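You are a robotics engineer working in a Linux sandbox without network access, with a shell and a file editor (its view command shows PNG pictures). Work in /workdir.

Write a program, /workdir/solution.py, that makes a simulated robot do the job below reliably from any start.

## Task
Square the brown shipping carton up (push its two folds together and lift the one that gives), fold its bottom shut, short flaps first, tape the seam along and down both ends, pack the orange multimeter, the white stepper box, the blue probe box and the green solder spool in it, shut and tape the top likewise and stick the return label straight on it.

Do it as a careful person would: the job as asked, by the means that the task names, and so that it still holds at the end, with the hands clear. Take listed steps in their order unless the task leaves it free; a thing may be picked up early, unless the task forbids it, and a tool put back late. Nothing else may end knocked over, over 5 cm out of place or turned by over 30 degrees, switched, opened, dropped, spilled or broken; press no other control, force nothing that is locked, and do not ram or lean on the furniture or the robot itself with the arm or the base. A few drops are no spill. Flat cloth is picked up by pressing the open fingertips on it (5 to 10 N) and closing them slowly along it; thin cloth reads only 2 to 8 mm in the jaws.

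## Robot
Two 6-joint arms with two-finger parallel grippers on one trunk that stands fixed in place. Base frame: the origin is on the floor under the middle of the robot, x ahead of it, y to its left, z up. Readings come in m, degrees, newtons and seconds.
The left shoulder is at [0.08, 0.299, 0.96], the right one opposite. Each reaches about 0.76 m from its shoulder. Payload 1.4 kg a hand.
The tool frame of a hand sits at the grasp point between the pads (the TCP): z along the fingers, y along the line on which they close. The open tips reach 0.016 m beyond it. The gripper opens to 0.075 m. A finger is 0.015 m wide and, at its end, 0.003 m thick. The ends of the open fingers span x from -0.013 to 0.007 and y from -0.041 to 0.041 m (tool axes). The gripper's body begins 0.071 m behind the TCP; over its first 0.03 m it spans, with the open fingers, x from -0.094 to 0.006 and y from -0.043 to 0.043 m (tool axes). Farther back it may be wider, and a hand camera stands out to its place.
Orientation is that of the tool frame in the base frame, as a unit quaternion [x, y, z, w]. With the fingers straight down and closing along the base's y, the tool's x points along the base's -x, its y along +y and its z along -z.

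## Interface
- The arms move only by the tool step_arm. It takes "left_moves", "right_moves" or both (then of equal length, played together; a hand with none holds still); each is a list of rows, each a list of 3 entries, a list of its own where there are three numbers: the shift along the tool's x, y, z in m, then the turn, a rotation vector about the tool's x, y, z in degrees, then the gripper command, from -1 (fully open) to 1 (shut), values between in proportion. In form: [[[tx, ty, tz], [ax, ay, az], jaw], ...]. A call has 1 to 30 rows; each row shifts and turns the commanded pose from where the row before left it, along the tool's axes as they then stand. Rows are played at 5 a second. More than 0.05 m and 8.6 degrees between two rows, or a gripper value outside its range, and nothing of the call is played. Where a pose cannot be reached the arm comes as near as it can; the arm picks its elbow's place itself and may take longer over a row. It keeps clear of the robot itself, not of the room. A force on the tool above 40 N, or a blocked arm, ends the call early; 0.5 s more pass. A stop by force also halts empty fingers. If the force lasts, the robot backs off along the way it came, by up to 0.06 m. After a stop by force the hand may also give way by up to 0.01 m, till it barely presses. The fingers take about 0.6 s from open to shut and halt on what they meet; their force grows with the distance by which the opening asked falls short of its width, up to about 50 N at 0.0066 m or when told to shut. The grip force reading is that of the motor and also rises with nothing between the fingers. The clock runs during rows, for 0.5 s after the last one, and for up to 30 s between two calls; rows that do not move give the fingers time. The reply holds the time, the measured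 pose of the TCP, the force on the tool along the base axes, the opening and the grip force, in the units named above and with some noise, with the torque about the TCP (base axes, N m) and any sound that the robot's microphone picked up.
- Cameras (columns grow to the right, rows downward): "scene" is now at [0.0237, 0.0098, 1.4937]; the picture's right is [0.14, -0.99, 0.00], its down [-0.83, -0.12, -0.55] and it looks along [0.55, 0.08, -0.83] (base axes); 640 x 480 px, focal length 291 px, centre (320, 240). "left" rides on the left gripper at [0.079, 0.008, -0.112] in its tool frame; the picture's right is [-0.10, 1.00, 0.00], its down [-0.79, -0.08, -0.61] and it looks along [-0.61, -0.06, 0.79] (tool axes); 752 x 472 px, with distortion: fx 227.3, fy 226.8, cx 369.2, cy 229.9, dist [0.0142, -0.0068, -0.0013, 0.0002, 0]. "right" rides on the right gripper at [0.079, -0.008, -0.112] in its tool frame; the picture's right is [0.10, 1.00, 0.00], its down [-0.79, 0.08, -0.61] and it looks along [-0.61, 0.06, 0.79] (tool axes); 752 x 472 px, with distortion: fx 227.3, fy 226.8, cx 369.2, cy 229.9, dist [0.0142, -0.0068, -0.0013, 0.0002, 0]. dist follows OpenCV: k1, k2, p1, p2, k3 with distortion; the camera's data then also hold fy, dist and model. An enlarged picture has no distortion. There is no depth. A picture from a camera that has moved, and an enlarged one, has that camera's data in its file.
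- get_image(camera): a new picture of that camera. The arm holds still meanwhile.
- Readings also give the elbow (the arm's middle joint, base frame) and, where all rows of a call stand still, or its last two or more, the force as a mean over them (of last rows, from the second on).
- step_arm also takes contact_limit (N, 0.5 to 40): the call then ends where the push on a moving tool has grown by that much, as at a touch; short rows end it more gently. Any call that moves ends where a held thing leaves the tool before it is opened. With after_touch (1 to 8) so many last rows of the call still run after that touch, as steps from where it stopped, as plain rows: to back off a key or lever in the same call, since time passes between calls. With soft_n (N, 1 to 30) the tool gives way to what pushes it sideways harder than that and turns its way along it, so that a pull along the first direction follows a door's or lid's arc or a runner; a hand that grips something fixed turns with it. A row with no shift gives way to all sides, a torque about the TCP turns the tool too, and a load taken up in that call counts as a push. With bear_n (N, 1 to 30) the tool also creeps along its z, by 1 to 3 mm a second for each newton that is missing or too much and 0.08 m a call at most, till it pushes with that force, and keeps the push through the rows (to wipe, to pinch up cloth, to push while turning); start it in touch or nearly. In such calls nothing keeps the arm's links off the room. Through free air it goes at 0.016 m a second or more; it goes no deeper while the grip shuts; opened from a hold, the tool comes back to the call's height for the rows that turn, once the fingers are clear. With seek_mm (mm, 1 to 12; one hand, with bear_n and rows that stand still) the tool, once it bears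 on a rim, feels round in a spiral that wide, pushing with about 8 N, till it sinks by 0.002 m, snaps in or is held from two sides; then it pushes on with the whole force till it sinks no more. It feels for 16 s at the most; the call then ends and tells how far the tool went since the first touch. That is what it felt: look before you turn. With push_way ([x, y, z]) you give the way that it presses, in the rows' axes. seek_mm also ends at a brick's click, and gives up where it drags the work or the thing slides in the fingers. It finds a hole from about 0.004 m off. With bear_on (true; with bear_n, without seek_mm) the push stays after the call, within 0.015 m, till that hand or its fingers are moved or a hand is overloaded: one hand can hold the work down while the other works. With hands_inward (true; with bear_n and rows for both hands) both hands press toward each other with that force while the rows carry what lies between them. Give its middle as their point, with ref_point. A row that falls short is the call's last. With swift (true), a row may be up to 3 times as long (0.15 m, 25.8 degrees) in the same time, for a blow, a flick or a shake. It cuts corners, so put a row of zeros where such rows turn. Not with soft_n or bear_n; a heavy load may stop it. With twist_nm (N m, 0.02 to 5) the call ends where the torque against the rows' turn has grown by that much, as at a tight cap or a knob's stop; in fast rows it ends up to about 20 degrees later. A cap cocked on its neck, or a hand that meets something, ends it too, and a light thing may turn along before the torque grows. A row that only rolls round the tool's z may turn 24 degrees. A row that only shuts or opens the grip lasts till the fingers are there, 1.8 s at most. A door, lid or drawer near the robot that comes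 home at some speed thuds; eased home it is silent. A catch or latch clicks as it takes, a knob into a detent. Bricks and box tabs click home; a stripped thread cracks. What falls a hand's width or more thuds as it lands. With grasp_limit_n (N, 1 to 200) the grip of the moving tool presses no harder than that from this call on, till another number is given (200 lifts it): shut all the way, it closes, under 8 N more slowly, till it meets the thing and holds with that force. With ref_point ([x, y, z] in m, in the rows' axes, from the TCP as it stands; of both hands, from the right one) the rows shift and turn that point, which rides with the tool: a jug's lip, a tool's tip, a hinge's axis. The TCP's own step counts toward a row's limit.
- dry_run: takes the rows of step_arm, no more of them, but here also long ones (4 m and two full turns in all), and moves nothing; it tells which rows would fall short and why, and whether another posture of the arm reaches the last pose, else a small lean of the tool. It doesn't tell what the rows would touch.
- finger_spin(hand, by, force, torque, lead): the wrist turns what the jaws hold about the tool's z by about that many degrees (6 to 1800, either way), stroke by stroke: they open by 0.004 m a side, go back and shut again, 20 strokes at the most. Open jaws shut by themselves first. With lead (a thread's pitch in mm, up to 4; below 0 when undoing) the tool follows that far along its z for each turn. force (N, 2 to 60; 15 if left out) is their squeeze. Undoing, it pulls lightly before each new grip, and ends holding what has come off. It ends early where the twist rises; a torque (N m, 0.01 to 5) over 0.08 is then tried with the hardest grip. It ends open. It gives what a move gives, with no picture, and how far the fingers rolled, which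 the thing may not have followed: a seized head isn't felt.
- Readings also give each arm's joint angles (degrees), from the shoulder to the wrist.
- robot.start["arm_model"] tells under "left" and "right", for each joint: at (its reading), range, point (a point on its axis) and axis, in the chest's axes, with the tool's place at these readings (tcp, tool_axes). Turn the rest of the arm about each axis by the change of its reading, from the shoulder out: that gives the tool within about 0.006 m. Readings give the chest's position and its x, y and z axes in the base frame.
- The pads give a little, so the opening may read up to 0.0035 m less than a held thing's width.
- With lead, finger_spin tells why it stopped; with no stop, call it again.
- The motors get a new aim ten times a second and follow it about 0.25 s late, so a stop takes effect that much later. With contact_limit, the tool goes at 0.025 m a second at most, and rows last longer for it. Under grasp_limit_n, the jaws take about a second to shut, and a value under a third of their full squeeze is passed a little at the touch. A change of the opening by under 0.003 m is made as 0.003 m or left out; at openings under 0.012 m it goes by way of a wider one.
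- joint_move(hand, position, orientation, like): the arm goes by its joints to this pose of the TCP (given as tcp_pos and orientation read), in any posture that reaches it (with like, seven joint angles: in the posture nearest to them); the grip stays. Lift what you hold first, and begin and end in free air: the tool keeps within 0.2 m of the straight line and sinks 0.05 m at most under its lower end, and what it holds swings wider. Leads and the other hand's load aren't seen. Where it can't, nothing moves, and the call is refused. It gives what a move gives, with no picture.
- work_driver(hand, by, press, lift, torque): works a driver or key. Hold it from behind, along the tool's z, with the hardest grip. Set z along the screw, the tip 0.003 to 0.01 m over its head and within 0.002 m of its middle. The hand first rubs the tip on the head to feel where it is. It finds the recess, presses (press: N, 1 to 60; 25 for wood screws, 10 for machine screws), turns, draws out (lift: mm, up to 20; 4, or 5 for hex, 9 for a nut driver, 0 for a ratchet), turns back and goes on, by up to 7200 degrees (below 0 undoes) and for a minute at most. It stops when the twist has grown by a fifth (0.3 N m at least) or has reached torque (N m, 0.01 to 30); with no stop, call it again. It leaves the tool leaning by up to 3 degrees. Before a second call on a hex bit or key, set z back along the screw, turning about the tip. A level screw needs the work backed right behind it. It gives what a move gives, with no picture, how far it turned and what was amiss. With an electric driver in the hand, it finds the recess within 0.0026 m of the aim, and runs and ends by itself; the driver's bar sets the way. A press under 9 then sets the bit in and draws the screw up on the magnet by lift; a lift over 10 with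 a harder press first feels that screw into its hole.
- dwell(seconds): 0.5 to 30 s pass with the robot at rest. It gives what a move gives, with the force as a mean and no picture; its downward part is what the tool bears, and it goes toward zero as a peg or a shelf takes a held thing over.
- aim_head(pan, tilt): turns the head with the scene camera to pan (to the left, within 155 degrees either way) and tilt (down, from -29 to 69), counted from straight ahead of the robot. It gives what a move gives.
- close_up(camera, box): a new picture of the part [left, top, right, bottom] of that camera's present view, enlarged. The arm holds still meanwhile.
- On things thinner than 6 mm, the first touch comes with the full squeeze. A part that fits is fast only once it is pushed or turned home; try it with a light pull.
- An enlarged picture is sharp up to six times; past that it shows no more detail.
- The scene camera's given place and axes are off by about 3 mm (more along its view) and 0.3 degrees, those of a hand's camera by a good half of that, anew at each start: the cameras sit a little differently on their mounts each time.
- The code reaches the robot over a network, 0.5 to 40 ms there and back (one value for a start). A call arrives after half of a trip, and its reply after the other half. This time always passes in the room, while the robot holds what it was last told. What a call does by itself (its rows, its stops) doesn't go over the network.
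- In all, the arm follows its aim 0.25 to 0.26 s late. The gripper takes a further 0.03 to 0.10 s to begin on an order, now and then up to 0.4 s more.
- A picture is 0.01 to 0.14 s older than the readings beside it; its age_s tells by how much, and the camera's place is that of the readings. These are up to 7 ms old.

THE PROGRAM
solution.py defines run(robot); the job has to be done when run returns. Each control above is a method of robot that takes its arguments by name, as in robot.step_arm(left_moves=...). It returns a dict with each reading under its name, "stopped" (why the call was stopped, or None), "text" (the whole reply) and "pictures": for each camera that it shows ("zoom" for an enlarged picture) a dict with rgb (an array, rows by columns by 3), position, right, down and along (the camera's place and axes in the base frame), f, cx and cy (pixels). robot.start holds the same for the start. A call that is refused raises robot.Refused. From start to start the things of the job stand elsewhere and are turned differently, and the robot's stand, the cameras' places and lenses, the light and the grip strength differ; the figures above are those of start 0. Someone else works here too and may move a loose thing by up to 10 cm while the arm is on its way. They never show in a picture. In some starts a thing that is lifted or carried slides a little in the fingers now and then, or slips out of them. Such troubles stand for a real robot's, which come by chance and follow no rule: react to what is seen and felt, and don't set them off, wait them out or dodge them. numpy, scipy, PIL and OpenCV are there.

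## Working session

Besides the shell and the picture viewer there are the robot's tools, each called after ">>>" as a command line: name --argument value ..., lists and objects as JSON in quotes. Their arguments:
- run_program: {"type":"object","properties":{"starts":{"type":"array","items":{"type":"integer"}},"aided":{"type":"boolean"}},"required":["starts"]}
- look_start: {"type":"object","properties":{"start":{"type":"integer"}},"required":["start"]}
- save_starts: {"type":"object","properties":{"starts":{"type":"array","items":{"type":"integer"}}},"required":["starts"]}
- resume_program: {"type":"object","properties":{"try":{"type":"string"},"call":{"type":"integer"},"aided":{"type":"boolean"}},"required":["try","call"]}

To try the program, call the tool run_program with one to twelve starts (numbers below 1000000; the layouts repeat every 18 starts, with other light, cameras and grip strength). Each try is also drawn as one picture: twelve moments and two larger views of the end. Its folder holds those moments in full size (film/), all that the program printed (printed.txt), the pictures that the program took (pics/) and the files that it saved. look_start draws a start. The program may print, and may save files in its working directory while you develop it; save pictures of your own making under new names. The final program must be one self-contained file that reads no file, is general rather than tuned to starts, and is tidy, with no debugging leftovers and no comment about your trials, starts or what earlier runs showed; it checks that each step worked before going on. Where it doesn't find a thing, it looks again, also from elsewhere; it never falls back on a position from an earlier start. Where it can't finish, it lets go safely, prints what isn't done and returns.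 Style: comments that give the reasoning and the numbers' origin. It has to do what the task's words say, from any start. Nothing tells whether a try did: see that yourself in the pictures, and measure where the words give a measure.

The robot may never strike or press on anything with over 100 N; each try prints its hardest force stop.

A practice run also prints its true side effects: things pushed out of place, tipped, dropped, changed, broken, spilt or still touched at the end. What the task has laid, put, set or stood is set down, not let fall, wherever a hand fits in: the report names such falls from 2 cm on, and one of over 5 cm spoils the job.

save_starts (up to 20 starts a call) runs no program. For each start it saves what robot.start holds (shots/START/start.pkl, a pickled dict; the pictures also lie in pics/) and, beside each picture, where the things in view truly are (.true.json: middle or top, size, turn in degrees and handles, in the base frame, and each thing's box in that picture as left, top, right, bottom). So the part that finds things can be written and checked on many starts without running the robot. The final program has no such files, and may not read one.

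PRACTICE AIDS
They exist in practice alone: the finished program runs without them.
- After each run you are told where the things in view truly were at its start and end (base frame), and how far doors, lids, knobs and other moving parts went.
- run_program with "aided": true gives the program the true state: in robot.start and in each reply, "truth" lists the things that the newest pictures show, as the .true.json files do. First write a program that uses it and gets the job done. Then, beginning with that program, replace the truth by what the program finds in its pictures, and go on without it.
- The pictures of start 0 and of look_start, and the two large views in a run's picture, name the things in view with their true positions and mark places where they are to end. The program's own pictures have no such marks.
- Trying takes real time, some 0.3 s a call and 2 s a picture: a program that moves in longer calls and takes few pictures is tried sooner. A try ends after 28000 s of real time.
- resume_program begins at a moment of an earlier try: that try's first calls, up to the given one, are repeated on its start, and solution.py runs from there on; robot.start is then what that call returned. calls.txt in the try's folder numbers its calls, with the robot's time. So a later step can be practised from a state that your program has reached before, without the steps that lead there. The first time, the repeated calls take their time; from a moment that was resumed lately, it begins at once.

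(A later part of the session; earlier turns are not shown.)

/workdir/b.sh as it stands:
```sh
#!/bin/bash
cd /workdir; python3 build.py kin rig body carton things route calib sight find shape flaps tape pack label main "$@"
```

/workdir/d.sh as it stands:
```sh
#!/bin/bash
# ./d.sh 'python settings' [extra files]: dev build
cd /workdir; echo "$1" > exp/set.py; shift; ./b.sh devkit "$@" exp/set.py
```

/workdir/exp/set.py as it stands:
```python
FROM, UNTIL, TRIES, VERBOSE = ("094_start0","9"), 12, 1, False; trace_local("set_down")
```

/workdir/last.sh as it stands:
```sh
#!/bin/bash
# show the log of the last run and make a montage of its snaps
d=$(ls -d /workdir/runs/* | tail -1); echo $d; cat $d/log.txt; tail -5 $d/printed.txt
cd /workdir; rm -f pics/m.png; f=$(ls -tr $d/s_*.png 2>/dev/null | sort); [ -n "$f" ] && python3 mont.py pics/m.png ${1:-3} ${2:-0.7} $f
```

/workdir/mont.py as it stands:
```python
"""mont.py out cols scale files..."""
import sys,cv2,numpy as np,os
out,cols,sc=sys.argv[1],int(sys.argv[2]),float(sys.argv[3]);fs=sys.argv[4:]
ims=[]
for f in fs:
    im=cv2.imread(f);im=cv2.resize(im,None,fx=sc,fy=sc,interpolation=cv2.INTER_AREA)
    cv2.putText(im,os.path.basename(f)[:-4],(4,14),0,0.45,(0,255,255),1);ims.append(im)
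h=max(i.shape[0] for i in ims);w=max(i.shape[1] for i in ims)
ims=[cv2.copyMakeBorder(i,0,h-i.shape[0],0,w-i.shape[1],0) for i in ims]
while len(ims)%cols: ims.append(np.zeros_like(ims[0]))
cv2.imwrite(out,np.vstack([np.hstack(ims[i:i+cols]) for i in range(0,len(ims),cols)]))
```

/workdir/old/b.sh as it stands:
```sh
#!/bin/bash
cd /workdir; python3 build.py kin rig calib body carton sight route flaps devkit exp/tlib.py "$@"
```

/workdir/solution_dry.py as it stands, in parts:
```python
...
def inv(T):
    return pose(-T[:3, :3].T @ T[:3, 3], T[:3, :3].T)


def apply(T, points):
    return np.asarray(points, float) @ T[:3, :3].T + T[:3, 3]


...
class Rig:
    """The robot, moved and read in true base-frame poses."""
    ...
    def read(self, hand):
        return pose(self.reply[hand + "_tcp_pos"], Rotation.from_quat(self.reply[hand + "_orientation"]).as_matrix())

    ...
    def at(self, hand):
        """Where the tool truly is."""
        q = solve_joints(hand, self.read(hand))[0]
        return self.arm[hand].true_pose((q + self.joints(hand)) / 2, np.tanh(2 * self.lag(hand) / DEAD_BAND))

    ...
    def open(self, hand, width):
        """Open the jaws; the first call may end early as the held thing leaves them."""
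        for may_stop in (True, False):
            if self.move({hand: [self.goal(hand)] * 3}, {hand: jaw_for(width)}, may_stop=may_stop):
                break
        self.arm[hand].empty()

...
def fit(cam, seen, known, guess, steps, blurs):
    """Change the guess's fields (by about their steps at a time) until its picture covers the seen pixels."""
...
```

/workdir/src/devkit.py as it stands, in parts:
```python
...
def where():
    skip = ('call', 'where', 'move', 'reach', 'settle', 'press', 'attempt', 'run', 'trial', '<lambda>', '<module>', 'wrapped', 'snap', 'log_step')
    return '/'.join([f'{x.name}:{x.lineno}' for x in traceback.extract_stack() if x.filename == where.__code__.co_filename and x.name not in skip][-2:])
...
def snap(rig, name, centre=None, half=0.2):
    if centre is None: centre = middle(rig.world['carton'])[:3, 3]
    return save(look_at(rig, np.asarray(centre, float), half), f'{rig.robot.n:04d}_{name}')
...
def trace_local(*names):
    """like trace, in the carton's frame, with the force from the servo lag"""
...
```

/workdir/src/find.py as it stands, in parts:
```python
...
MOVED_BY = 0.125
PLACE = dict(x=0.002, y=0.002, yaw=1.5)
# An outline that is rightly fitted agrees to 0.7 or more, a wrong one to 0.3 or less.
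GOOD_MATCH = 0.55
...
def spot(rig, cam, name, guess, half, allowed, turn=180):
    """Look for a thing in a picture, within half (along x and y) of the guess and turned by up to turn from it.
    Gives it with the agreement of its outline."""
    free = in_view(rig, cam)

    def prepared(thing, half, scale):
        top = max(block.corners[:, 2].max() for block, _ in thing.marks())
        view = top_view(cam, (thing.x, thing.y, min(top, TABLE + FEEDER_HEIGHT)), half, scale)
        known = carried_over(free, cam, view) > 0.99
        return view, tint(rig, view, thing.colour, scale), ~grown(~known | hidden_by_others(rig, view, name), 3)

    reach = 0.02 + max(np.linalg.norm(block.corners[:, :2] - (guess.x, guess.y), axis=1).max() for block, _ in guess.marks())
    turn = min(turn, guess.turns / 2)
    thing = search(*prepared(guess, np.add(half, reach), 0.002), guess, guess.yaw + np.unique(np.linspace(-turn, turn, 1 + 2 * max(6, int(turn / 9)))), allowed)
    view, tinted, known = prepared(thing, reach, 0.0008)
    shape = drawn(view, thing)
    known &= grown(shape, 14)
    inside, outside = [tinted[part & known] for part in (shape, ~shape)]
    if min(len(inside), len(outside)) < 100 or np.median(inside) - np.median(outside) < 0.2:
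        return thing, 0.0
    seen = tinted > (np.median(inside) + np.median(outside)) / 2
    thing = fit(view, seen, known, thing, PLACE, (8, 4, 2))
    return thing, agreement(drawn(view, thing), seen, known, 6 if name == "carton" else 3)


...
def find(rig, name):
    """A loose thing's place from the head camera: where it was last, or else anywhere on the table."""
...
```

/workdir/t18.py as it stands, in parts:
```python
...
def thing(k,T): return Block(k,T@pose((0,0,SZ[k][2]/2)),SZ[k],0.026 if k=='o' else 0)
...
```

```bash
cd /workdir && ./last.sh 3 0.6 | cut -c1-170
```

```text
/workdir/runs/096_start0
== 9 pack the multimeter [call 450 t 846]
  NOTE 470 let_go:1260/open:392 left hand out of reach, approached as far as the arm can: row 1 (row 1: the arm can't take that pose from this
    pack:1941 [491] l: at[ 30.  40. -36.] miss[-4.  2. -5.] F[-11.   1.   1.] lag[-0.4  1.2 -1.9  1.  -0.2 -0.9]
    pack:1941 [493] l: at[ 35.  38. -56.] miss[ 1.  0. -0.] F[1. 0. 2.] lag[ 0.3  1.   0.7 -2.   1.1 -0.7]
    pack:1941 [495] l: at[ 37.  39. -32.] miss[ 3.  1. -1.] F[ 0.  1. -5.] lag[ 0.4 -2.  -1.8  2.   0.8 -0.6]
     (0.444 -0.015 -36.8) sk2.8 f0 n0 | [0.507, -0.061, 0.787] y-127 t90 
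== 10 pack the stepper box [call 500 t 941]
    pack:1941 [519] l: at[-22.  41. -28.] miss[-2.  1. -3.] F[-13.   3.  -2.] lag[-0.2  1.3 -2.   1.8  0.  -0.1]
    pack:1941 [522] l: at[-19.  39. -51.] miss[ 1. -1. -1.] F[1. 1. 2.] lag[ 0.5  1.2  0.1 -0.6  1.7 -0.2]
    pack:1941 [524] l: at[-19.  41. -26.] miss[ 1.  1. -1.] F[ 1.  1. -5.] lag[ 0.4 -2.  -1.8  2.   0.8 -0.1]
     (0.444 -0.015 -36.8) sk2.8 f0 n0 | [0.507, -0.061, 0.787] y-127 t90 
== 11 pack the probe box [call 529 t 994]
    pack:1941 [552] l: at[ 36. -40. -37.] miss[-0.  4. -1.] F[-11.   0.  -1.] lag[ 0.1  1.3 -1.3  1.3  0.7  0.6]
    pack:1941 [554] l: at[ 37. -44. -61.] miss[ 1. -0. -0.] F[0. 1. 3.] lag[ 0.3  1.2  0.8 -1.4 -0.9  0.5]
    pack:1941 [556] l: at[ 37. -44. -41.] miss[ 1. -0. -5.] F[-0.  1. -3.] lag[ 0.3 -2.5 -1.1  1.7 -0.9  0.6]
     (0.444 -0.015 -37.1) sk2.8 f0 n0 | [0.507, -0.061, 0.787] y-127 t90 
== 12 pack the spool [call 561 t 1055]
  >> mishap: the spool does not stay in its place
    at mishap [600] l: p[0.237 0.556 1.063] miss[-3.1 -3.6  3.1] F[3. 3. 2.] w0.0297 r: p[ 0.493 -0.356  0.828] miss[-0.1  0.  -1.4] F[-13.  -0.   0.] w0.0718
     [0.505, 0.033, 0.787] y-54 t90 
mishap: the spool does not stay in its place
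```

View /workdir/pics/m.png

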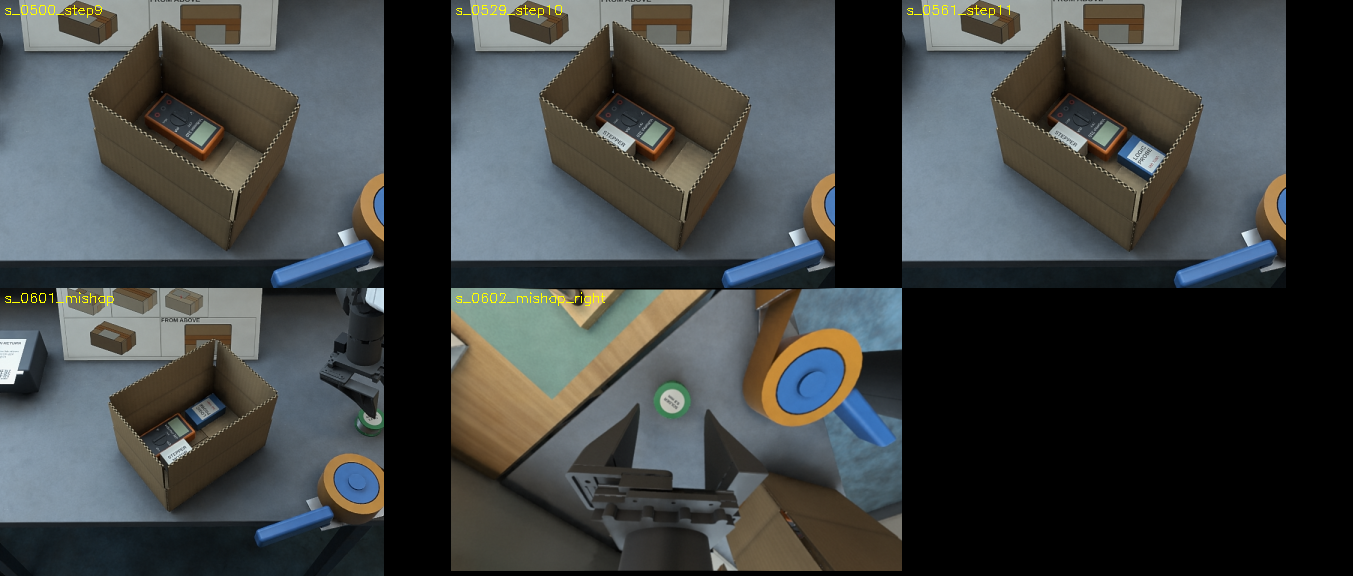

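```bash
cd /workdir && python3 - <<'E'
p='src/find.py'; s=open(p).read()
s=s.replace("PLACE = dict(x=0.002, y=0.002, yaw=1.5)\n","")
s=s.replace("thing = fit(view, seen, known, thing, PLACE, (8, 4, 2))","thing = fit(view, seen, known, thing, dict(x=0.002, y=0.002) | dict(yaw=1.5) if thing.turns else dict(x=0.002, y=0.002), (8, 4, 2))")
s=s.replace("dict(x=0.002, y=0.002) | dict(yaw=1.5) if thing.turns else dict(x=0.002, y=0.002)","dict(x=0.002, y=0.002, yaw=1.5 * bool(thing.turns))")
open(p,'w').write(s)
E
grep -n PLACE src/*.py; ./d.sh 'FROM, UNTIL, TRIES, VERBOSE = ("096_start0","12"), 15, 1, True'; cat src/flaps.py
```

```text
from shape import *


def crease_force(name, angle):
    """What a fingertip 0.06 m from the hinge has to push with; a crease is stiffest just before it breaks."""
    if name in ("far", "near"):
        return np.interp(angle, (0, 15, 30, 60, 90), (0, 7, 8, 5, 4))
    return 4.2 * min(1, angle / 12)


def push_flap(rig, hand, name, finger, angles, forces=None):
    """Take a flap through these angles with a fingertip, while the other hand pushes back as hard."""
    box, holder = rig.world["carton"], other(hand)
    forces = [crease_force(name, a) for a in angles] if forces is None else forces
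    # The push stays flatter than the flap's normal, so that friction never drags the fingertip down to the hinge.
    slopes = np.interp(angles, (0, 30, 60, 90, 180), (-5, 8, 45, 90, 180))
    pushes = np.array([-force * box.flap(name, slope)[:3, :3] @ OUT[name] for slope, force in zip(slopes, forces)])
    bearing = rig.arm[holder].push * UP
    rig.move({hand: [finger(box, a) for a in angles], holder: [rig.goal(holder)] * len(angles)}, speed=0.008,
             push={hand: pushes, holder: bearing - pushes * (1, 1, 0)})


def come_to_flap(rig, hand, finger, angle, width):
    """Bring the fingertip to just outside a flap that stands at this angle."""
    box = hover(rig, lambda box: {hand: (shifted(finger(box, angle, 0.03), 0.04 * UP), width)})
    rig.reach({hand: finger(box, angle, 0.022)})
    rig.move({hand: finger(box, angle, 0.008)}, speed=0.008)


def far_corner(box, angle=0.0):
    """The left hand on the left corner of the far flap, low enough to stay out of the right hand's way."""
    return leaning(box.flap("far", angle), box.on_flap("far", angle, 0.035, 0, 0.082), 62)


def crease_short(rig, hand):
    """Bend the short flap on this hand's side well into the carton: from 122 degrees it springs back to about 60."""
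    def finger(box, angle, off=0.006):
        reach = np.interp(angle, (0, 45, 90), (0.056, 0.066, 0.06))
        return leaning(box.T, box.on_flap(hand, angle, reach, off, 0.055), SIDE[hand] * 32, -20, 90 - 90 * SIDE[hand])

    come_to_flap(rig, hand, finger, 0, 0.0)
    for angles in ((0, 7, 15, 22, 30), (45, 60), (75, 90, 105, 122)):
        push_flap(rig, hand, hand, finger, angles)
    push_flap(rig, hand, hand, finger, (100, 75, 55), (2, 0, 0))
    box = note(rig, **{hand: 60.0})
    rig.move({hand: shifted(rig.goal(hand), box.way(0, 0.03 * SIDE[hand], 0.07))})


def shut_short_flaps(rig):
    """Crease both short flaps, press them down and trap them under the far long flap."""
    box = see_carton(rig, "skew")
    if box.far > 20:
        return
    if box.left < 45:
        pinch(rig, "right", lambda box: leaning(box.T, box.on_flap("far", 0, 0.048, 0, -0.035), -50, 0, 180), (0, 0, 0.06))
        see_carton(rig, "skew")
        crease_short(rig, "left")
        see_carton(rig, "skew")
    pinch(rig, "left", far_corner, (0, 0.05, 0.03))
    if rig.arm["right"].jaw == SHUT:
        let_go(rig, "right", 0.07 * UP)
    if slide(rig, "left", work_place(rig, -0.015, -0.01, 10.0)).right < 45:
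        crease_short(rig, "right")

    def bridge(box, z):
        # The fingers' slanted edges, laid level, span the gap between the two flaps.
        return leaning(box.T, apply(box.T, (-0.027, 0.056, z)), -40, own=vec(-0.008, 0, 0.016))

    see_carton(rig, "skew")
    box = hover(rig, lambda box: {"right": (bridge(box, 0.11), 0.0)})
    rig.arm["right"].push_at = vec(-0.05, 0, -0.02)
    rig.reach({"right": bridge(box, 0.05)})
    rig.move({"right": [bridge(box, -0.008)] * 3}, speed=0.008, push={"right": -6 * UP})
    need(rig.miss("right")[2] < 0.012, "the short flaps have not gone down")
    rig.press({"left": -5 * UP}, 2)
    rig.move({"left": [far_corner(box, a) for a in (8, 15, 22, 30, 30, 40, 50)]}, speed=0.008, turn=4)
    rig.move({"right": [bridge(box, 0.02), shifted(bridge(box, 0.13), box.way(-0.015))]}, speed=0.012, push={"right": NO_PUSH})
    note(rig, far=50.0, left=85.0, right=85.0)
    park(rig, "right")
    # From 72 degrees the far flap springs back to about 35, which still holds the short ones.
    rig.move({"left": [far_corner(box, a) for a in (58, 65, 72, 72)]}, speed=0.008, turn=4)
    rig.move({"left": [far_corner(box, a) for a in (60, 48, 36)]}, speed=0.01, push={"left": NO_PUSH})
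    let_go(rig, "left", box.way(0, 0.05, 0.02), 0.02)
    note(rig, far=35.0)
    park(rig, "left")
    need(see_carton(rig, "far").far > 20, "the far flap has not stayed bent")


def shut_long_flaps(rig):
    """Turn the carton so that the seam suits the tape gun, and crease both long flaps flat."""
    if see_carton(rig, "far", "near").near > 25:
        return
    pinch(rig, "right", lambda box: leaning(box.T, box.on_flap("near", 0, 0.035), -4, 0, 180), (0, 0, 0.06))
    box = slide(rig, "right", work_place(rig, 0, 0, 55.0))
    inner_tip = vec(0, -0.039, 0.016)

    def left_finger(box, angle, off=0.004):
        reach = np.interp(angle, (30, 60, 90), (0.064, 0.066, 0.062))
        return leaning(box.T, box.on_flap("far", angle, reach, off, 0.03), 45, np.interp(angle, (0, 90), (10, 25)), 0, inner_tip)

    def right_finger(box, angle, off=0.005):
        return leaning(box.T, box.on_flap("near", angle, np.interp(angle, (0, 45, 90), (0.058, 0.066, 0.058)), off), -12, -45, -90)

    # The near flap jams on the short ones unless the far flap holds them right down.
    come_to_flap(rig, "left", left_finger, min(box.far, 45) - 5, MAX_OPENING)
    rig.arm["left"].push_at = inner_tip
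    push_flap(rig, "left", "far", left_finger, (45, 60, 75, 90, 90), (2, 5, 5.5, 6, 6))
    rig.press({"left": -10 * UP}, 2, jaws={"left": jaw_for(0.064)})
    need(abs(rig.miss("left")[2]) < 0.012, "the far flap has not gone down")
    note(rig, far=90.0, left=90.0, right=90.0)
    let_go(rig, "right", 0.07 * UP)
    come_to_flap(rig, "right", right_finger, 0, 0.0)
    for angles in ((0, 7, 15), (22, 30), (45, 60), (75, 90, 90)):
        push_flap(rig, "right", "near", right_finger, angles)
    box = note(rig, far=50.0, near=42.0)
    rig.move({"right": [right_finger(box, a) for a in (70, 50, 40)] + [right_finger(box, 40, 0.04)]}, speed=0.01, push={"right": NO_PUSH})
    rig.move({"left": shifted(rig.goal("left"), box.way(0.02, 0, 0.08))}, speed=0.01, push={"left": NO_PUSH})
    park(rig, *HANDS)
    box = see_carton(rig, "far", "near")
    need(min(box.far, box.near) > 25, "a long flap has not stayed bent")
```

>>> resume_program --try "096_start0" --call 561 --aided true

```text
start 0: the program ran to its end; ended at 1528 s after 242 calls; force stops 0; side effects: none; picture: runs/097_start0/film.png
truly, at the start (base frame, m): brown shipping carton middle [0.487, 0.125, 0.742], turned -90.0 degrees; orange multimeter middle [0.372, 0.333, 0.755], turned 164.0 degrees; brown shipping carton inside top [0.447, 0.125, 0.818], turned -90.0 degrees; white stepper box middle [0.362, 0.445, 0.759], turned -40.0 degrees; blue probe box middle [0.495, 0.316, 0.752], turned -167.0 degrees; green solder spool middle [0.492, -0.36, 0.754], turned -75.0 degrees; return label middle [0.597, 0.36, 0.815], turned -90.0 degrees; brown shipping carton back bottom flap middle [0.403, -0.025, 0.751], turned to 0.0 degrees (shut 90.0, open 0.0); brown shipping carton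 left bottom flap middle [0.407, 0.16, 0.748], turned to 0.0 degrees (shut 90.0, open 0.0); brown shipping carton front bottom flap middle [0.403, 0.125, 0.742], turned to 0.0 degrees (shut 90.0, open 0.0); brown shipping carton back wall middle [0.487, -0.025, 0.751], turned to 178.0 degrees (shut 90.0, open 0.0); brown shipping carton left wall middle [0.487, 0.16, 0.748], turned to 2.0 degrees (shut 90.0, open 0.0); brown shipping carton left top flap middle [0.567, 0.16, 0.748], turned to 0.0 degrees (shut 90.0, open 0.0); brown shipping carton back top flap middle [0.571, -0.025, 0.751], turned to 0.0 degrees (shut 90.0, open 0.0); white sleeve middle [0.399, 0.586, 0.762], turned 90.0 degrees; label feeder middle [0.623, 0.36, 0.777], turned -90.0 degrees
truly, at the end (base frame, m): brown shipping carton middle [0.492, 0.028, 0.787], turned -37.0 degrees; orange multimeter middle [0.437, 0.018, 0.762], turned -126.0 degrees; white stepper box middle [0.402, -0.026, 0.766], turned -37.0 degrees; blue probe box middle [0.52, -0.04, 0.759], turned 53.0 degrees; return label middle [0.597, 0.36, 0.815], turned -90.0 degrees; white sleeve middle [0.399, 0.586, 0.762], turned 90.0 degrees; white sleeve middle [0.399, 0.612, 0.762], turned 90.0 degrees; white sleeve middle [0.399, 0.638, 0.762], turned 90.0 degrees; digit tube middle [0.457, -0.565, 0.778], turned -104.0 degrees; digit tube middle [0.457, -0.519, 0.778], turned -82.0 degrees; white sleeve middle [0.399, 0.664, 0.762], turned 90.0 degrees; digit tube middle [0.457, -0.611, 0.778], turned -65.0 degrees; ball castor middle [0.444, 0.625, 0.765], turned -90.0 degrees; red thumb nut middle [0.358, 0.734, 0.746], turned -90.0 degrees; digit tube middle [0.509, -0.565, 0.778], turned -78.0 degrees; digit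 tube middle [0.509, -0.519, 0.778], turned -95.0 degrees
truly, parts that move: brown shipping carton back bottom flap turns from 90 (shut) to 0 (open) degrees: 0 at the start, 0 to 90 on the way, 90 at the end; brown shipping carton left bottom flap turns from 90 (shut) to 0 (open) degrees: 0 at the start, 0 to 89.8 on the way, 89.7 at the end; brown shipping carton front bottom flap turns from 90 (shut) to 0 (open) degrees: 0 at the start, 0 to 90.1 on the way, 90 at the end; brown shipping carton back wall turns from 90 (shut) to 0 (open) degrees: 178 at the start, 92.5 to 178 on the way, 92.5 at the end; brown shipping carton left wall turns from 90 (shut) to 0 (open) degrees: 2 at the start, 2 to 87.5 on the way, 87.5 at the end; brown shipping carton left top flap turns from 90 (shut) to 0 (open) degrees: 0 at the start, 0 to 101.4 on the way, 90 at the end; brown shipping carton back top flap turns from 90 (shut) to 0 (open) degrees: 0 at the start, -0.8 to 90.3 on the way, 90.1 at the end; brown shipping carton front top flap turns from 90 (shut) to 0 (open) degrees: 0.1 at the start, -0.7 to 90.3 on the way, 90.3 at the end
```

```bash
cd /workdir && ./last.sh 2 0.8 | cut -c1-200 | sed 's/see_carton:[0-9]*//' | head -50
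```

```text
/workdir/runs/097_start0
== 12 pack the spool [call 561 t 1055]
    see 565 turn_open_carton:1917/ (0.444 -0.015 -37.1) sk2.8 f0 n0 -> (0.444 -0.015 -37.1) sk2.8 f0 n0 | [0.507, -0.061, 0.787] y-127 t90 
    see 576 slide:1278/ (0.440 -0.015 37.0) sk2.8 f0 n0 -> (0.442 -0.015 35.3) sk2.8 f0 n0 | [0.503, 0.03, 0.788] y-55 t90 BB=90 LB=90 LW=88 
    see 582 turn_open_carton:1923/ (0.442 -0.015 35.3) sk2.8 f0 n0 -> (0.442 -0.014 35.5) sk2.8 f0 n0 | [0.503, 0.031, 0.787] y-55 t90 
     (0.442 -0.014 35.5) sk2.8 f0 n0 | [0.503, 0.031, 0.787] y-55 t90 
== 13 fold the top's short flaps [call 607 t 1144]
    see 610 turn_open_carton:1917/ (0.442 -0.014 35.5) sk2.8 f0 n0 -> (0.442 -0.014 35.6) sk2.8 f0 n0 | [0.503, 0.031, 0.787] y-55 t90 
    see 620 slide:1278/ (0.430 0.000 0.0) sk2.8 f0 n0 -> (0.431 0.002 0.5) sk2.8 f0 n0 | [0.507, 0.003, 0.787] y-90 t90 BB=90 LB=90 LW=88 RB=90 
    see 628 turn_open_carton:1923/ (0.431 0.002 0.5) sk2.8 f0 n0 -> (0.433 0.002 -0.1) sk2.8 f0 n0 | [0.507, 0.002, 0.787] y-90 t90 
    see 631 shut_short_flaps:1574/ (0.433 0.002 -0.1) sk2.8 f0 n0 -> (0.434 0.002 0.5) sk2.4 f0 n0 | [0.507, 0.002, 0.787] y-90 t90 
    see 639 shut_short_flaps:1579/ (0.434 0.002 0.5) sk2.4 f0 n0 -> (0.433 0.002 -0.2) sk3.1 f0 n0 | [0.507, 0.003, 0.787] y-90 t90 BB=90 fB=90 LW=88 RB=90 
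    see 650 shut_short_flaps:1581/ (0.433 0.002 -0.2) sk3.1 f0 n0 -> (0.434 0.002 -0.5) sk2.7 f0 n0 | [0.509, 0.002, 0.787] y-90 t90 BB=90 fB=90 LW=88 LT=53 RB=90 
    see 665 slide:1278/ (0.430 -0.040 10.0) sk2.7 f0 n0 -> (0.427 -0.038 9.4) sk2.7 f0 n0 | [0.502, -0.025, 0.787] y-81 t90 BB=90 LB=90 fB=90 LW=88 LT=53 
    see 678 shut_short_flaps:1592/ (0.427 -0.038 9.4) sk2.7 f0 n0 -> (0.427 -0.038 9.7) sk2.0 f0 n0 | [0.502, -0.025, 0.787] y-81 t90 BB=90 LB=90 fB=90 LW=88 LT=53 RT=67 
    see 697 shut_short_flaps:1609/ (0.427 -0.038 9.7) sk2.0 f35 n0 -> (0.426 -0.037 9.5) sk2.0 f30 n0 | [0.502, -0.025, 0.787] y-81 t90 
     (0.426 -0.037 9.5) sk2.0 f30 n0 | [0.502, -0.025, 0.787] y-81 t90 
== 14 crease the top's long flaps [call 698 t 1306]
    see 701 shut_long_flaps:1614/ (0.426 -0.037 9.5) sk2.0 f30 n0 -> (0.426 -0.037 9.5) sk2.0 f30 n0 | [0.502, -0.025, 0.787] y-81 t90 
    see 711 slide:1278/ (0.445 -0.030 55.0) sk2.0 f30 n0 -> (0.448 -0.032 53.3) sk2.0 f30 n0 | [0.492, 0.029, 0.787] y-37 t90 BB=90 LW=88 LT=88 fT=30 RB=90 RT=80 
    see 735 shut_long_flaps:1642/ (0.448 -0.032 53.3) sk2.0 f50 n42 -> (0.448 -0.033 53.7) sk2.0 f52 n40 | [0.492, 0.028, 0.787] y-37 t90 
     (0.448 -0.033 53.7) sk2.0 f52 n40 | [0.492, 0.028, 0.787] y-37 t90 
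== 15 tape the top [call 736 t 1383]
    see 739 tape_seam:1774/ (0.448 -0.033 53.7) sk2.0 f52 n40 -> (0.448 -0.033 53.7) sk2.0 f52 n40 | [0.492, 0.028, 0.787] y-37 t90 
  NOTE 767 tape_seam:1784/roll:1772 heard: rip
  NOTE 770 tape_seam:1787/roll:1772 heard: rip
  NOTE 771 tape_seam:1788/roll:1772 heard: rip
  NOTE 780 tape_seam:1790/roll:1772 heard: rip, rip, rip, rip
  NOTE 782 tape_seam:1791/roll:1772 heard: rip
  NOTE 789 tape_seam:1799/roll:1772 heard: snap
    see 802 tape_seam:1803/ (0.448 -0.033 53.7) sk2.0 f90 n90 -> (0.449 -0.033 53.4) sk2.0 f90 n84 | [0.492, 0.028, 0.787] y-37 t90 
     (0.449 -0.033 53.4) sk2.0 f90 n90 | [0.492, 0.028, 0.787] y-37 t90 
== end [call 803 t 1527]
```

View /workdir/pics/m.png

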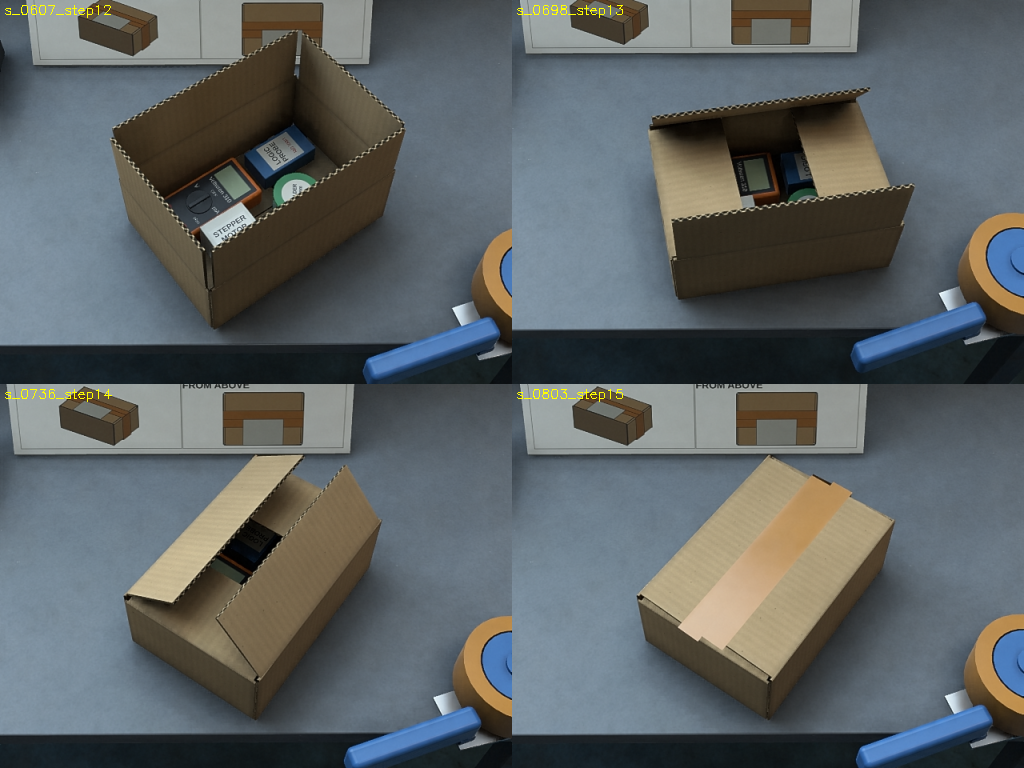

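```bash
cd /workdir && cat src/tape.py src/label.py
```

```text
from flaps import *

# The gun's weight in N (from the arm's sag under it) and the point where it acts.
GUN_WEIGHT, GUN_BALANCE = 4.0, vec(0.11, 0.01, 0)


def handle_grasp(tilt, along, camera_side):
    return pose((along, 0, -0.005), axes(rot(LEFT, -tilt) @ -UP, camera_side * AHEAD))


# Taping needs the camera on the roll's side of the hand. The wrist cannot turn that far where the gun is found, so
# the gun is first laid down across with the other grasp; that also clears the carton's place.
CARRY_GRASP, WORK_GRASP = handle_grasp(0, 0.02, -1), handle_grasp(15, 0.04, 1)
GUN_OPENING = 0.048


def hold_gun(rig, grasp):
    """Let the arm's model know the gun in its jaws; grasp is the tool's pose in the gun's frame."""
    arm = rig.arm["right"]
    arm.hold("gun", gun_blocks(np.eye(4)), grasp)
    arm.weight, arm.weight_at, arm.push_at = GUN_WEIGHT, apply(inv(grasp), GUN_BALANCE), apply(inv(grasp), ROLLER)


def see_held_gun(rig):
    """The grasp as it is now."""
    need(abs(rig.width("right") - HANDLE_WIDTH) < 0.004, "the tape gun has slipped out")
    return rig.arm["right"].grasp


def take_gun(rig, grasp):
    gun = come_over(rig, "right", "gun", lambda gun: shifted(gun.T @ grasp, 0.06 * UP), GUN_OPENING)
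    rig.reach({"right": gun.T @ grasp}, speed=0.02)
    need(abs(rig.shut("right") - HANDLE_WIDTH) < 0.004, "the right hand has missed the tape gun")
    hold_gun(rig, grasp)
    rig.gun_home = rig.gun_home or gun
    del rig.world["gun"]
    rig.move({"right": shifted(gun.T @ grasp, 0.04 * UP)}, speed=0.008)


def put_gun(rig, gun):
    travel(rig, "right", shifted(gun.T @ rig.arm["right"].grasp, 0.04 * UP), speed=0.025)
    hold_gun(rig, see_held_gun(rig))
    T = gun.T @ rig.arm["right"].grasp
    rig.reach({"right": [shifted(T, 0.02 * UP), shifted(T, 0.002 * UP)]}, speed=0.008)
    rig.arm["right"].weight = 0.0
    rig.move({"right": [T] * 3})
    rig.open("right", GUN_OPENING)
    rig.world["gun"] = gun
    rig.move({"right": shifted(rig.goal("right"), 0.07 * UP)})
    park(rig, "right")


def gun_place(rig, guns, grasps, others):
    """The best of these (cost, gun) that has room among the others and that the hand can take by all the grasps."""
    ways = []
    for cost, gun in guns:
        poses = [shifted(gun.T @ grasp, up * UP) for grasp in grasps for up in (0, 0.06)]
        if on_table(rig, *apply(gun.T, ROLL)[:2], 0.9 * ROLL_RADIUS) and min(rig.arm["right"].margin(T) for T in poses) > 1:
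            gap = apart(gun, others)
            if gap > 0.006:
                ways.append((cost + 600 * max(0, 0.025 - gap), "right", poses, gun))
    return best_way(rig, ways, GUN_OPENING, skip=("gun", "carton", "table"), enough=(7, 0.012))


def gun_rest(rig):
    """A place for the gun that is clear of all the places that the carton will take."""
    box = replace(rig.world["carton"], lying=False)
    cartons = [replace(box, **work_place(rig, 0, 0, yaw)) for yaw in (-38, 0, 20, 38, 55)] + [replace(box, **tumble_place(rig))]
    guns = [(0.0, Gun(x, y, yaw)) for x, y, yaw in product(np.arange(0.26, 0.51, 0.02), np.arange(-0.54, -0.17, 0.02), (-100, -85, -70, -55, 40, 52, 64, 76, 88))]
    gun = gun_place(rig, guns, (CARRY_GRASP, WORK_GRASP), on_top(rig.world, "gun", "carton") + [block for box in cartons for block in box.blocks()])
    need(gun, "there is no free place for the tape gun")
    return gun


def lay_gun_ready(rig):
    rest = gun_rest(rig)
    take_gun(rig, CARRY_GRASP)
    put_gun(rig, rest)


def put_gun_back(rig):
    """Back to where it was found, or up to 0.03 m from there if the carton now stands too near."""
    home = rig.gun_home
    guns = [(400 * np.hypot(dx, dy) + 0.3 * abs(turn), Gun(home.x + dx, home.y + dy, home.yaw + turn))
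            for dx, dy, turn in product((0, -0.015, 0.015), (0, -0.012, -0.025), (0, -5, 5))]
    gun = gun_place(rig, guns, (CARRY_GRASP,), on_top(rig.world, "gun"))
    need(gun, "the tape gun's place is taken")
    take_gun(rig, CARRY_GRASP)
    put_gun(rig, gun)
    gun = find(rig, "gun")
    need(np.linalg.norm(apply(gun.T, ROLL) - apply(home.T, ROLL)) < 0.045, "the tape gun is not back in its place")


def hold_flaps_astride(rig):
    """One left fingertip on each long flap, at the end that is taped last."""
    def fingers(box, z):
        return leaning(box.T, apply(box.T, (0, 0.06, z + CARD / 2)), 50)

    box = hover(rig, lambda box: {"left": (fingers(box, 0.1), MAX_OPENING)})
    rig.reach({"left": fingers(box, 0.065)})
    for z, force, width in ((0.04, 2, 0.075), (0.02, 6, 0.065), (0.005, 9, 0.055), (0.002, 12, 0.05)):
        rig.move({"left": [fingers(box, z)] * 2}, {"left": jaw_for(width)}, speed=0.008, push={"left": -force * UP})
    need(abs(rig.miss("left")[2]) < 0.012, "the long flaps have not gone down")
    return note(rig, far=90.0, near=90.0, left=90.0, right=90.0)


def hold_beside_seam(rig, box):
    """Once the tape holds the flaps, the left hand makes way for the gun and only steadies the carton."""
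    R = box.T[:3, :3] @ axes(rot(UP, 37) @ rot(LEFT, 57) @ -UP, -UP) @ rot(UP, -70)

    def fingers(z):
        return pose(apply(box.T, (0.058, 0.03, z + CARD / 2)) - R @ TIP, R)

    lift_off(rig, "left", box.way(0, 0.03, 0.04))
    rig.move({"left": fingers(0.04)}, {"left": SHUT})
    rig.reach({"left": fingers(0.012)})
    rig.move({"left": [fingers(0.002)] * 3}, speed=0.005, push={"left": -12 * UP})


def tape_seam(rig):
    """One strip: up the far end wall, along the seam and down the near end wall. The roller bears on the walls with
    4 N, and on the top with 9 N, since friction in the big joints takes up to 6 N of that."""
    def gun_at(y, z, tilt):
        # The roller's middle is at (y, z) in the carton's frame; the handle stands upright, tilted back by tilt.
        R = box.T[:3, :3] @ rot(AHEAD, tilt) @ np.column_stack([-UP, -LEFT, -AHEAD])
        return pose(apply(box.T, (0, y, z + CARD / 2)) - R @ ROLLER, R) @ rig.arm["right"].grasp

    def roll(points, along=0.0, down=0.0, speed=0.005):
        rig.move({"right": [gun_at(*point) for point in points]}, speed=speed, turn=3, push={"right": box.way(0, along, -down)})

    box = see_carton(rig, "far", "near")
    take_gun(rig, WORK_GRASP)
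    rig.move({"right": shifted(rig.goal("right"), 0.14 * UP)}, speed=0.02)
    box = hold_flaps_astride(rig)
    # The legs from the top and from the bottom stop just short of the wall's middle.
    end, top, leg = HALF_L + ROLLER_RADIUS, ROLLER_RADIUS - 0.002, -0.041
    travel(rig, "right", gun_at(-end - 0.02, 0.05, 5), speed=0.025)
    hold_gun(rig, see_held_gun(rig))
    rig.reach({"right": [gun_at(-end - 0.02, leg + 0.01, 5), gun_at(-end - 0.008, leg, 5)]}, speed=0.01)
    roll([(-end, leg, 5)] * 4, along=4, speed=0.004)
    roll([(-end, -0.008, 5)] * 2, along=4)
    roll([(-end, -0.008, 5)] * 2)
    roll([(-end, top + 0.005, 5), (0.022 - end, top + 0.004, 5)])
    roll([(0.022 - end, top, 5)] * 3, down=9)
    roll([(-0.04, top, 5)] * 2, down=9)
    hold_beside_seam(rig, box)
    roll([(0.1, top, -25)] * 2, down=9, speed=0.008)
    roll([(0.108, top, -30)] * 2, down=9)
    roll([(0.108, top + 0.003, -30)] * 2)
    roll([(end + 0.005, top + 0.002, -40), (end + 0.005, -0.012, -47)])
    roll([(end, -0.014, -47)] * 3, along=-4)
    roll([(end, leg, -47)] * 2, along=-4)
    # Backing off and lifting the gun draws the tape across its blade.
    roll([(end + 0.002, leg, -47)] * 2)
    roll([(end + 0.008, leg - 0.004, -47), (end + 0.035, leg, -30), (end + 0.05, -0.02, -10)])
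    roll([(end + 0.05, 0.06, 5), (end + 0.05, 0.08, 5)], speed=0.01)
    lift_off(rig, "left", 0.05 * UP)
    park(rig, "left")
    put_gun(rig, gun_rest(rig))
    box = see_carton(rig, "far", "near")
    need(min(box.far, box.near) > 78, "the tape does not hold the seam")
    note(rig, far=90.0, near=90.0)
from pack import *

# The fingertips take 13 mm of the label's free end; on the carton it lies this far to the far side of the seam.
LABEL_TIP, LABEL_OFFSET = 0.044, 0.028
# A level hand is beyond the wrist's range, and its lower finger would lie on the carton.
LABEL_PITCH = 22


def flat_hand(frame, back, up, pitch, side):
    """Jaws one above the other, pointing along the frame's x and pitched down, their tips back from its origin."""
    R = frame[:3, :3] @ rot(LEFT, pitch) @ axes(AHEAD, side * LEFT)
    return pose(apply(frame, (-back, 0, up)) - R @ vec(-0.0015, 0, 0.016), R)


def label_spot(box):
    return box.T @ pose((LABEL_OFFSET, 0, CARD / 2), rot(UP, -90))


def take_label(rig):
    """Pinch the end that juts out of the feeder and peel the label off upwards. Tells the camera's side."""
    def path(feeder, pitch, side):
        # The jaws' middle plane passes through the peel bar, about which the free end bends.
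        slope = np.tan(np.radians(pitch))
        stations = [(LABEL_TIP + 0.03, 0.047 * slope), (LABEL_TIP, 0.017 * slope), (0.054, 0.02), (0.07, 0.045), (0.075, 0.09)]
        return [flat_hand(feeder.T, back, up, pitch, side) for back, up in stations]

    chosen = []

    def before(feeder):
        ways = [(0.5 * (pitch - LABEL_PITCH) + side, "left", path(feeder, pitch, side), (pitch, side)) for pitch, side in product(range(LABEL_PITCH, 44, 3), (-1, 1))]
        chosen.append(best_way(rig, ways, 0.03, skip=("feeder",), enough=(8, 0.012)))
        need(chosen[-1], "the label cannot be reached")
        return shifted(path(feeder, *chosen[-1])[0], 0.02 * UP)

    find(rig, "feeder")
    poses = path(come_over(rig, "left", "feeder", before, 0.03), *chosen[-1])
    rig.reach({"left": poses[0]}, speed=0.015)
    rig.reach({"left": poses[1]}, speed=0.008)
    rig.shut("left")
    rig.move({"left": poses[2:]}, speed=0.006)
    side = chosen[-1][1]
    rig.arm["left"].hold("label", [Block("label", pose((0.004, 0, -0.03), rot(LEFT, 35)), (0.1, LABEL_WIDTH, 0.01))], flat_hand(np.eye(4), LABEL_TIP, 0, LABEL_PITCH, side))
    return side


def see_held_label(rig, frame):
    return np.eye(4)


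def label_turn(rig):
    box = rig.world["carton"]
    label = Feeder(*label_spot(box)[:2, 3], box.yaw - 90)
    label.height = WALL + CARD
    return 0.0


def stick_label(rig):
    """Lower the label until its drooping end sticks, roll the rest down, hold it, draw the finger out and press it on."""
    def fingers(along, z):
        return leaning(box.T, apply(label_spot(box), (along, 0, z)), *style)

    def dab(along):
        rig.move({"right": fingers(along, 0.012)}, speed=0.015, push={"right": NO_PUSH})
        rig.reach({"right": fingers(along, 0.005)}, within=0.003)
        rig.move({"right": [fingers(along, 0)] * 4}, speed=0.005, push={"right": -6 * UP})

    side = take_label(rig)
    see_carton(rig)
    box = hover(rig, lambda box: {"left": (flat_hand(label_spot(box), 0.027, 0.085, LABEL_PITCH, side), 0.0)})
    rig.settle("left")
    # The label may sit askew in the jaws: the hand is put off by as much the other way.
    spot = label_spot(box) @ inv(see_held_label(rig, label_spot(box) @ pose((LABEL_TIP - 0.027, 0, 0))))

    def holding(back, up):
        return flat_hand(spot, back, up, LABEL_PITCH, side)

    # The droop shortens the label by 17 mm, which the hand gives back as it comes down.
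    rig.reach({"left": [holding(0.027, 0.085), holding(0.027, 0.068)]}, speed=0.008)
    rig.reach({"left": [holding(0.027, 0.055), holding(0.034, 0.04), holding(0.04, 0.025), holding(LABEL_TIP, 0.007)]}, speed=0.005)
    rig.arm["left"].empty()
    stations = (0.02, 0.035, 0.049, 0.005, -0.01, -0.024, -0.037, -0.05)
    ways = []
    for style in product((-25, -15, -35), (-10, -20, 0, -30), (180, 0)):
        ways.append((0.1 * abs(style[0] + 25) + 0.2 * abs(style[1]), "right", [fingers(along, z) for along, z in ((0.049, 0.04), (0.049, 0), (0, 0))], style))
    style = best_way(rig, ways, 0.05, skip=("carton",))
    need(style, "the right hand cannot press the label")
    rig.arm["right"].push_at = TIP
    travel(rig, "right", fingers(stations[0], 0.04), jaw_for(0.05))
    dab(stations[0])
    rig.open("left", 0.006)
    rig.move({"left": [holding(0.06, 0.011), holding(0.08, 0.02)]}, speed=0.004)
    rig.move({"left": holding(0.1, 0.08)})
    park(rig, "left")
    for last, along in zip(stations, stations[1:]):
        rig.move({"right": [fingers(last, 0.004), fingers(last, 0.012)]}, speed=0.008, push={"right": NO_PUSH})
        dab(along)
    lift_off(rig, "right", 0.06 * UP)
    park(rig, "right")
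    print("the label is %.1f degrees off the seam" % label_turn(rig))
```

```bash
cd /workdir && python3 - <<'E'
import cv2,numpy as np
a=cv2.imread('runs/097_start0/s_0803_step15.png'); c=a[220:430,140:380].astype(float)
g=np.clip(c*2.0,0,255); r=cv2.GaussianBlur(c,(0,0),1.2); h=np.clip((r[...,2]/r[...,1]-1.1)*700,0,255)
cv2.imwrite('pics/m.png',cv2.resize(np.hstack([g,np.dstack([h]*3)]).astype(np.uint8),None,fx=2,fy=2,interpolation=cv2.INTER_CUBIC))
E
```

```text
(no output)
```

View /workdir/pics/m.png

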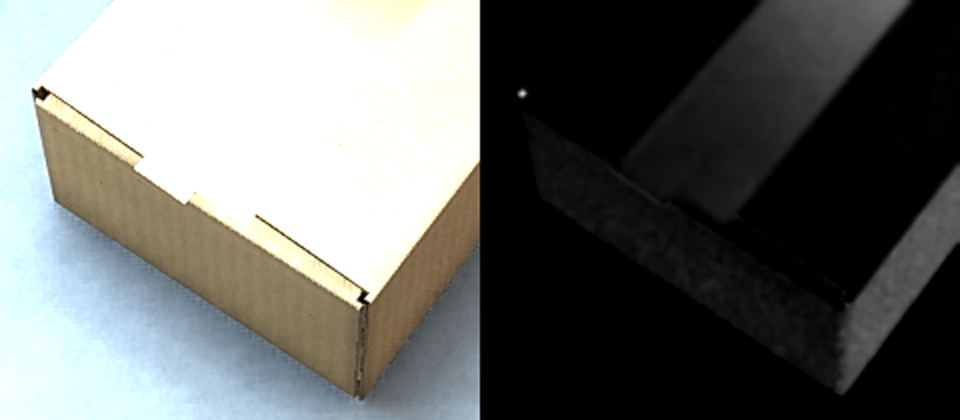

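```bash
cd /workdir && cat > /tmp/x.py <<'E'
FROM, UNTIL, TRIES, VERBOSE = ("097_start0","15"), 15, 1, False
trace_local("roll")
_pl = Rig.move
def _w(self, paths, *a, **k):
    ok = _pl(self, paths, *a, **k)
    if where().split('/')[-1].startswith('roll'):
        C = self.world['carton'].T
        p = apply(inv(C) @ self.at('right'), self.arm['right'].push_at)
        if p[1] > 0.1 and p[2] < 0.03: snap(self, 'roll', apply(C, (0, 0.12, 0)), 0.09)
    return ok
Rig.move = _w
E
./d.sh "$(cat /tmp/x.py)"; grep -l "rip" runs/*/log.txt runs/*/printed.txt 2>/dev/null | tr '\n' ' '
```

```text
runs/021_start0/log.txt runs/039_start0/log.txt runs/041_start0/log.txt runs/042_start0/log.txt runs/043_start0/log.txt runs/044_start0/log.txt runs/045_start0/log.txt runs/046_start0/log.txt runs/047_start0/log.txt runs/059_start0/log.txt runs/060_start0/log.txt runs/074_start0/log.txt runs/075_start0/log.txt runs/076_start0/log.txt runs/077_start0/log.txt runs/080_start0/log.txt runs/091_start0/log.txt runs/092_start0/log.txt runs/093_start0/log.txt runs/097_start0/log.txt 
```

>>> resume_program --try "097_start0" --call 736 --aided true

```text
start 0: the program ran to its end; ended at 1528 s after 67 calls; force stops 0; side effects: none; picture: runs/098_start0/film.png
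truly, at the start (base frame, m): brown shipping carton middle [0.487, 0.125, 0.742], turned -90.0 degrees; orange multimeter middle [0.372, 0.333, 0.755], turned 164.0 degrees; brown shipping carton inside top [0.447, 0.125, 0.818], turned -90.0 degrees; white stepper box middle [0.362, 0.445, 0.759], turned -40.0 degrees; blue probe box middle [0.495, 0.316, 0.752], turned -167.0 degrees; green solder spool middle [0.492, -0.36, 0.754], turned -75.0 degrees; return label middle [0.597, 0.36, 0.815], turned -90.0 degrees; brown shipping carton back bottom flap middle [0.403, -0.025, 0.751], turned to 0.0 degrees (shut 90.0, open 0.0); brown shipping carton left bottom flap middle [0.407, 0.16, 0.748], turned to 0.0 degrees (shut 90.0, open 0.0); brown shipping carton front bottom flap middle [0.403, 0.125, 0.742], turned to 0.0 degrees (shut 90.0, open 0.0); brown shipping carton back wall middle [0.487, -0.025, 0.751], turned to 178.0 degrees (shut 90.0, open 0.0); brown shipping carton left wall middle [0.487, 0.16, 0.748], turned to 2.0 degrees (shut 90.0, open 0.0); brown shipping carton left top flap middle [0.567, 0.16, 0.748], turned to 0.0 degrees (shut 90.0, open 0.0); brown shipping carton back top flap middle [0.571, -0.025, 0.751], turned to 0.0 degrees (shut 90.0, open 0.0); white sleeve middle [0.399, 0.586, 0.762], turned 90.0 degrees; label feeder middle [0.623, 0.36, 0.777], turned -90.0 degrees
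truly, at the end (base frame, m): brown shipping carton middle [0.492, 0.029, 0.787], turned -37.0 degrees; orange multimeter middle [0.438, 0.019, 0.762], turned -127.0 degrees; return label middle [0.597, 0.36, 0.815], turned -90.0 degrees; white sleeve middle [0.399, 0.586, 0.762], turned 90.0 degrees; white sleeve middle [0.399, 0.612, 0.762], turned 90.0 degrees; white sleeve middle [0.399, 0.638, 0.762], turned 90.0 degrees; digit tube middle [0.457, -0.565, 0.778], turned -104.0 degrees; digit tube middle [0.457, -0.519, 0.778], turned -82.0 degrees; white sleeve middle [0.399, 0.664, 0.762], turned 90.0 degrees; digit tube middle [0.457, -0.611, 0.778], turned -65.0 degrees; ball castor middle [0.444, 0.625, 0.765], turned -90.0 degrees; red thumb nut middle [0.358, 0.734, 0.746], turned -90.0 degrees; digit tube middle [0.509, -0.565, 0.778], turned -78.0 degrees; digit tube middle [0.509, -0.519, 0.778], turned -95.0 degrees; digit tube middle [0.509, -0.611, 0.778], turned -118.0 degrees; tube rack middle [0.483, -0.565, 0.748], turned -90.0 degrees
truly, parts that move: brown shipping carton back bottom flap turns from 90 (shut) to 0 (open) degrees: 0 at the start, 0 to 90 on the way, 90 at the end; brown shipping carton left bottom flap turns from 90 (shut) to 0 (open) degrees: 0 at the start, 0 to 89.7 on the way, 89.7 at the end; brown shipping carton front bottom flap turns from 90 (shut) to 0 (open) degrees: 0 at the start, 0 to 90 on the way, 90 at the end; brown shipping carton back wall turns from 90 (shut) to 0 (open) degrees: 178 at the start, 92.5 to 178 on the way, 92.5 at the end; brown shipping carton left wall turns from 90 (shut) to 0 (open) degrees: 2 at the start, 2 to 87.5 on the way, 87.5 at the end; brown shipping carton left top flap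 turns from 90 (shut) to 0 (open) degrees: 0 at the start, 0 to 101.4 on the way, 90 at the end; brown shipping carton back top flap turns from 90 (shut) to 0 (open) degrees: 0 at the start, -0.8 to 90.3 on the way, 90.1 at the end; brown shipping carton front top flap turns from 90 (shut) to 0 (open) degrees: 0.1 at the start, -0.7 to 90.3 on the way, 90.3 at the end
```

```bash
cd /workdir && ./last.sh 3 0.6 | cut -c1-150 | sed 's/tape_seam://g' | head -40
```

```text
/workdir/runs/098_start0
== 15 tape the top [call 736 t 1383]
  NOTE 767 roll:1772/_w:2288 heard: rip, rip
  NOTE 770 roll:1772/_w:2288 heard: rip
  NOTE 771 roll:1772/_w:2288 heard: rip
  NOTE 779 hold_beside_seam:1760/_w:2288 heard: rip
  NOTE 780 roll:1772/_w:2288 heard: rip, rip, rip, rip
  NOTE 785 roll:1772/_w:2288 heard: rip
  NOTE 789 roll:1772/_w:2288 heard: snap
     (0.449 -0.032 53.4) sk2.0 f90 n90 | [0.492, 0.029, 0.787] y-37 t90 
== end [call 803 t 1528]
```

```bash
cd /workdir && sed -i 's/\b_w\b/wrapped/g' /tmp/x.py && cat >> /tmp/x.py <<'E'
def after(rig, i):
    C = rig.world['carton'].T
    snap(rig, 'end', apply(C, (0, 0.11, -0.03)), 0.07)
E
./d.sh "$(cat /tmp/x.py)"
```

```text
(no output)
```

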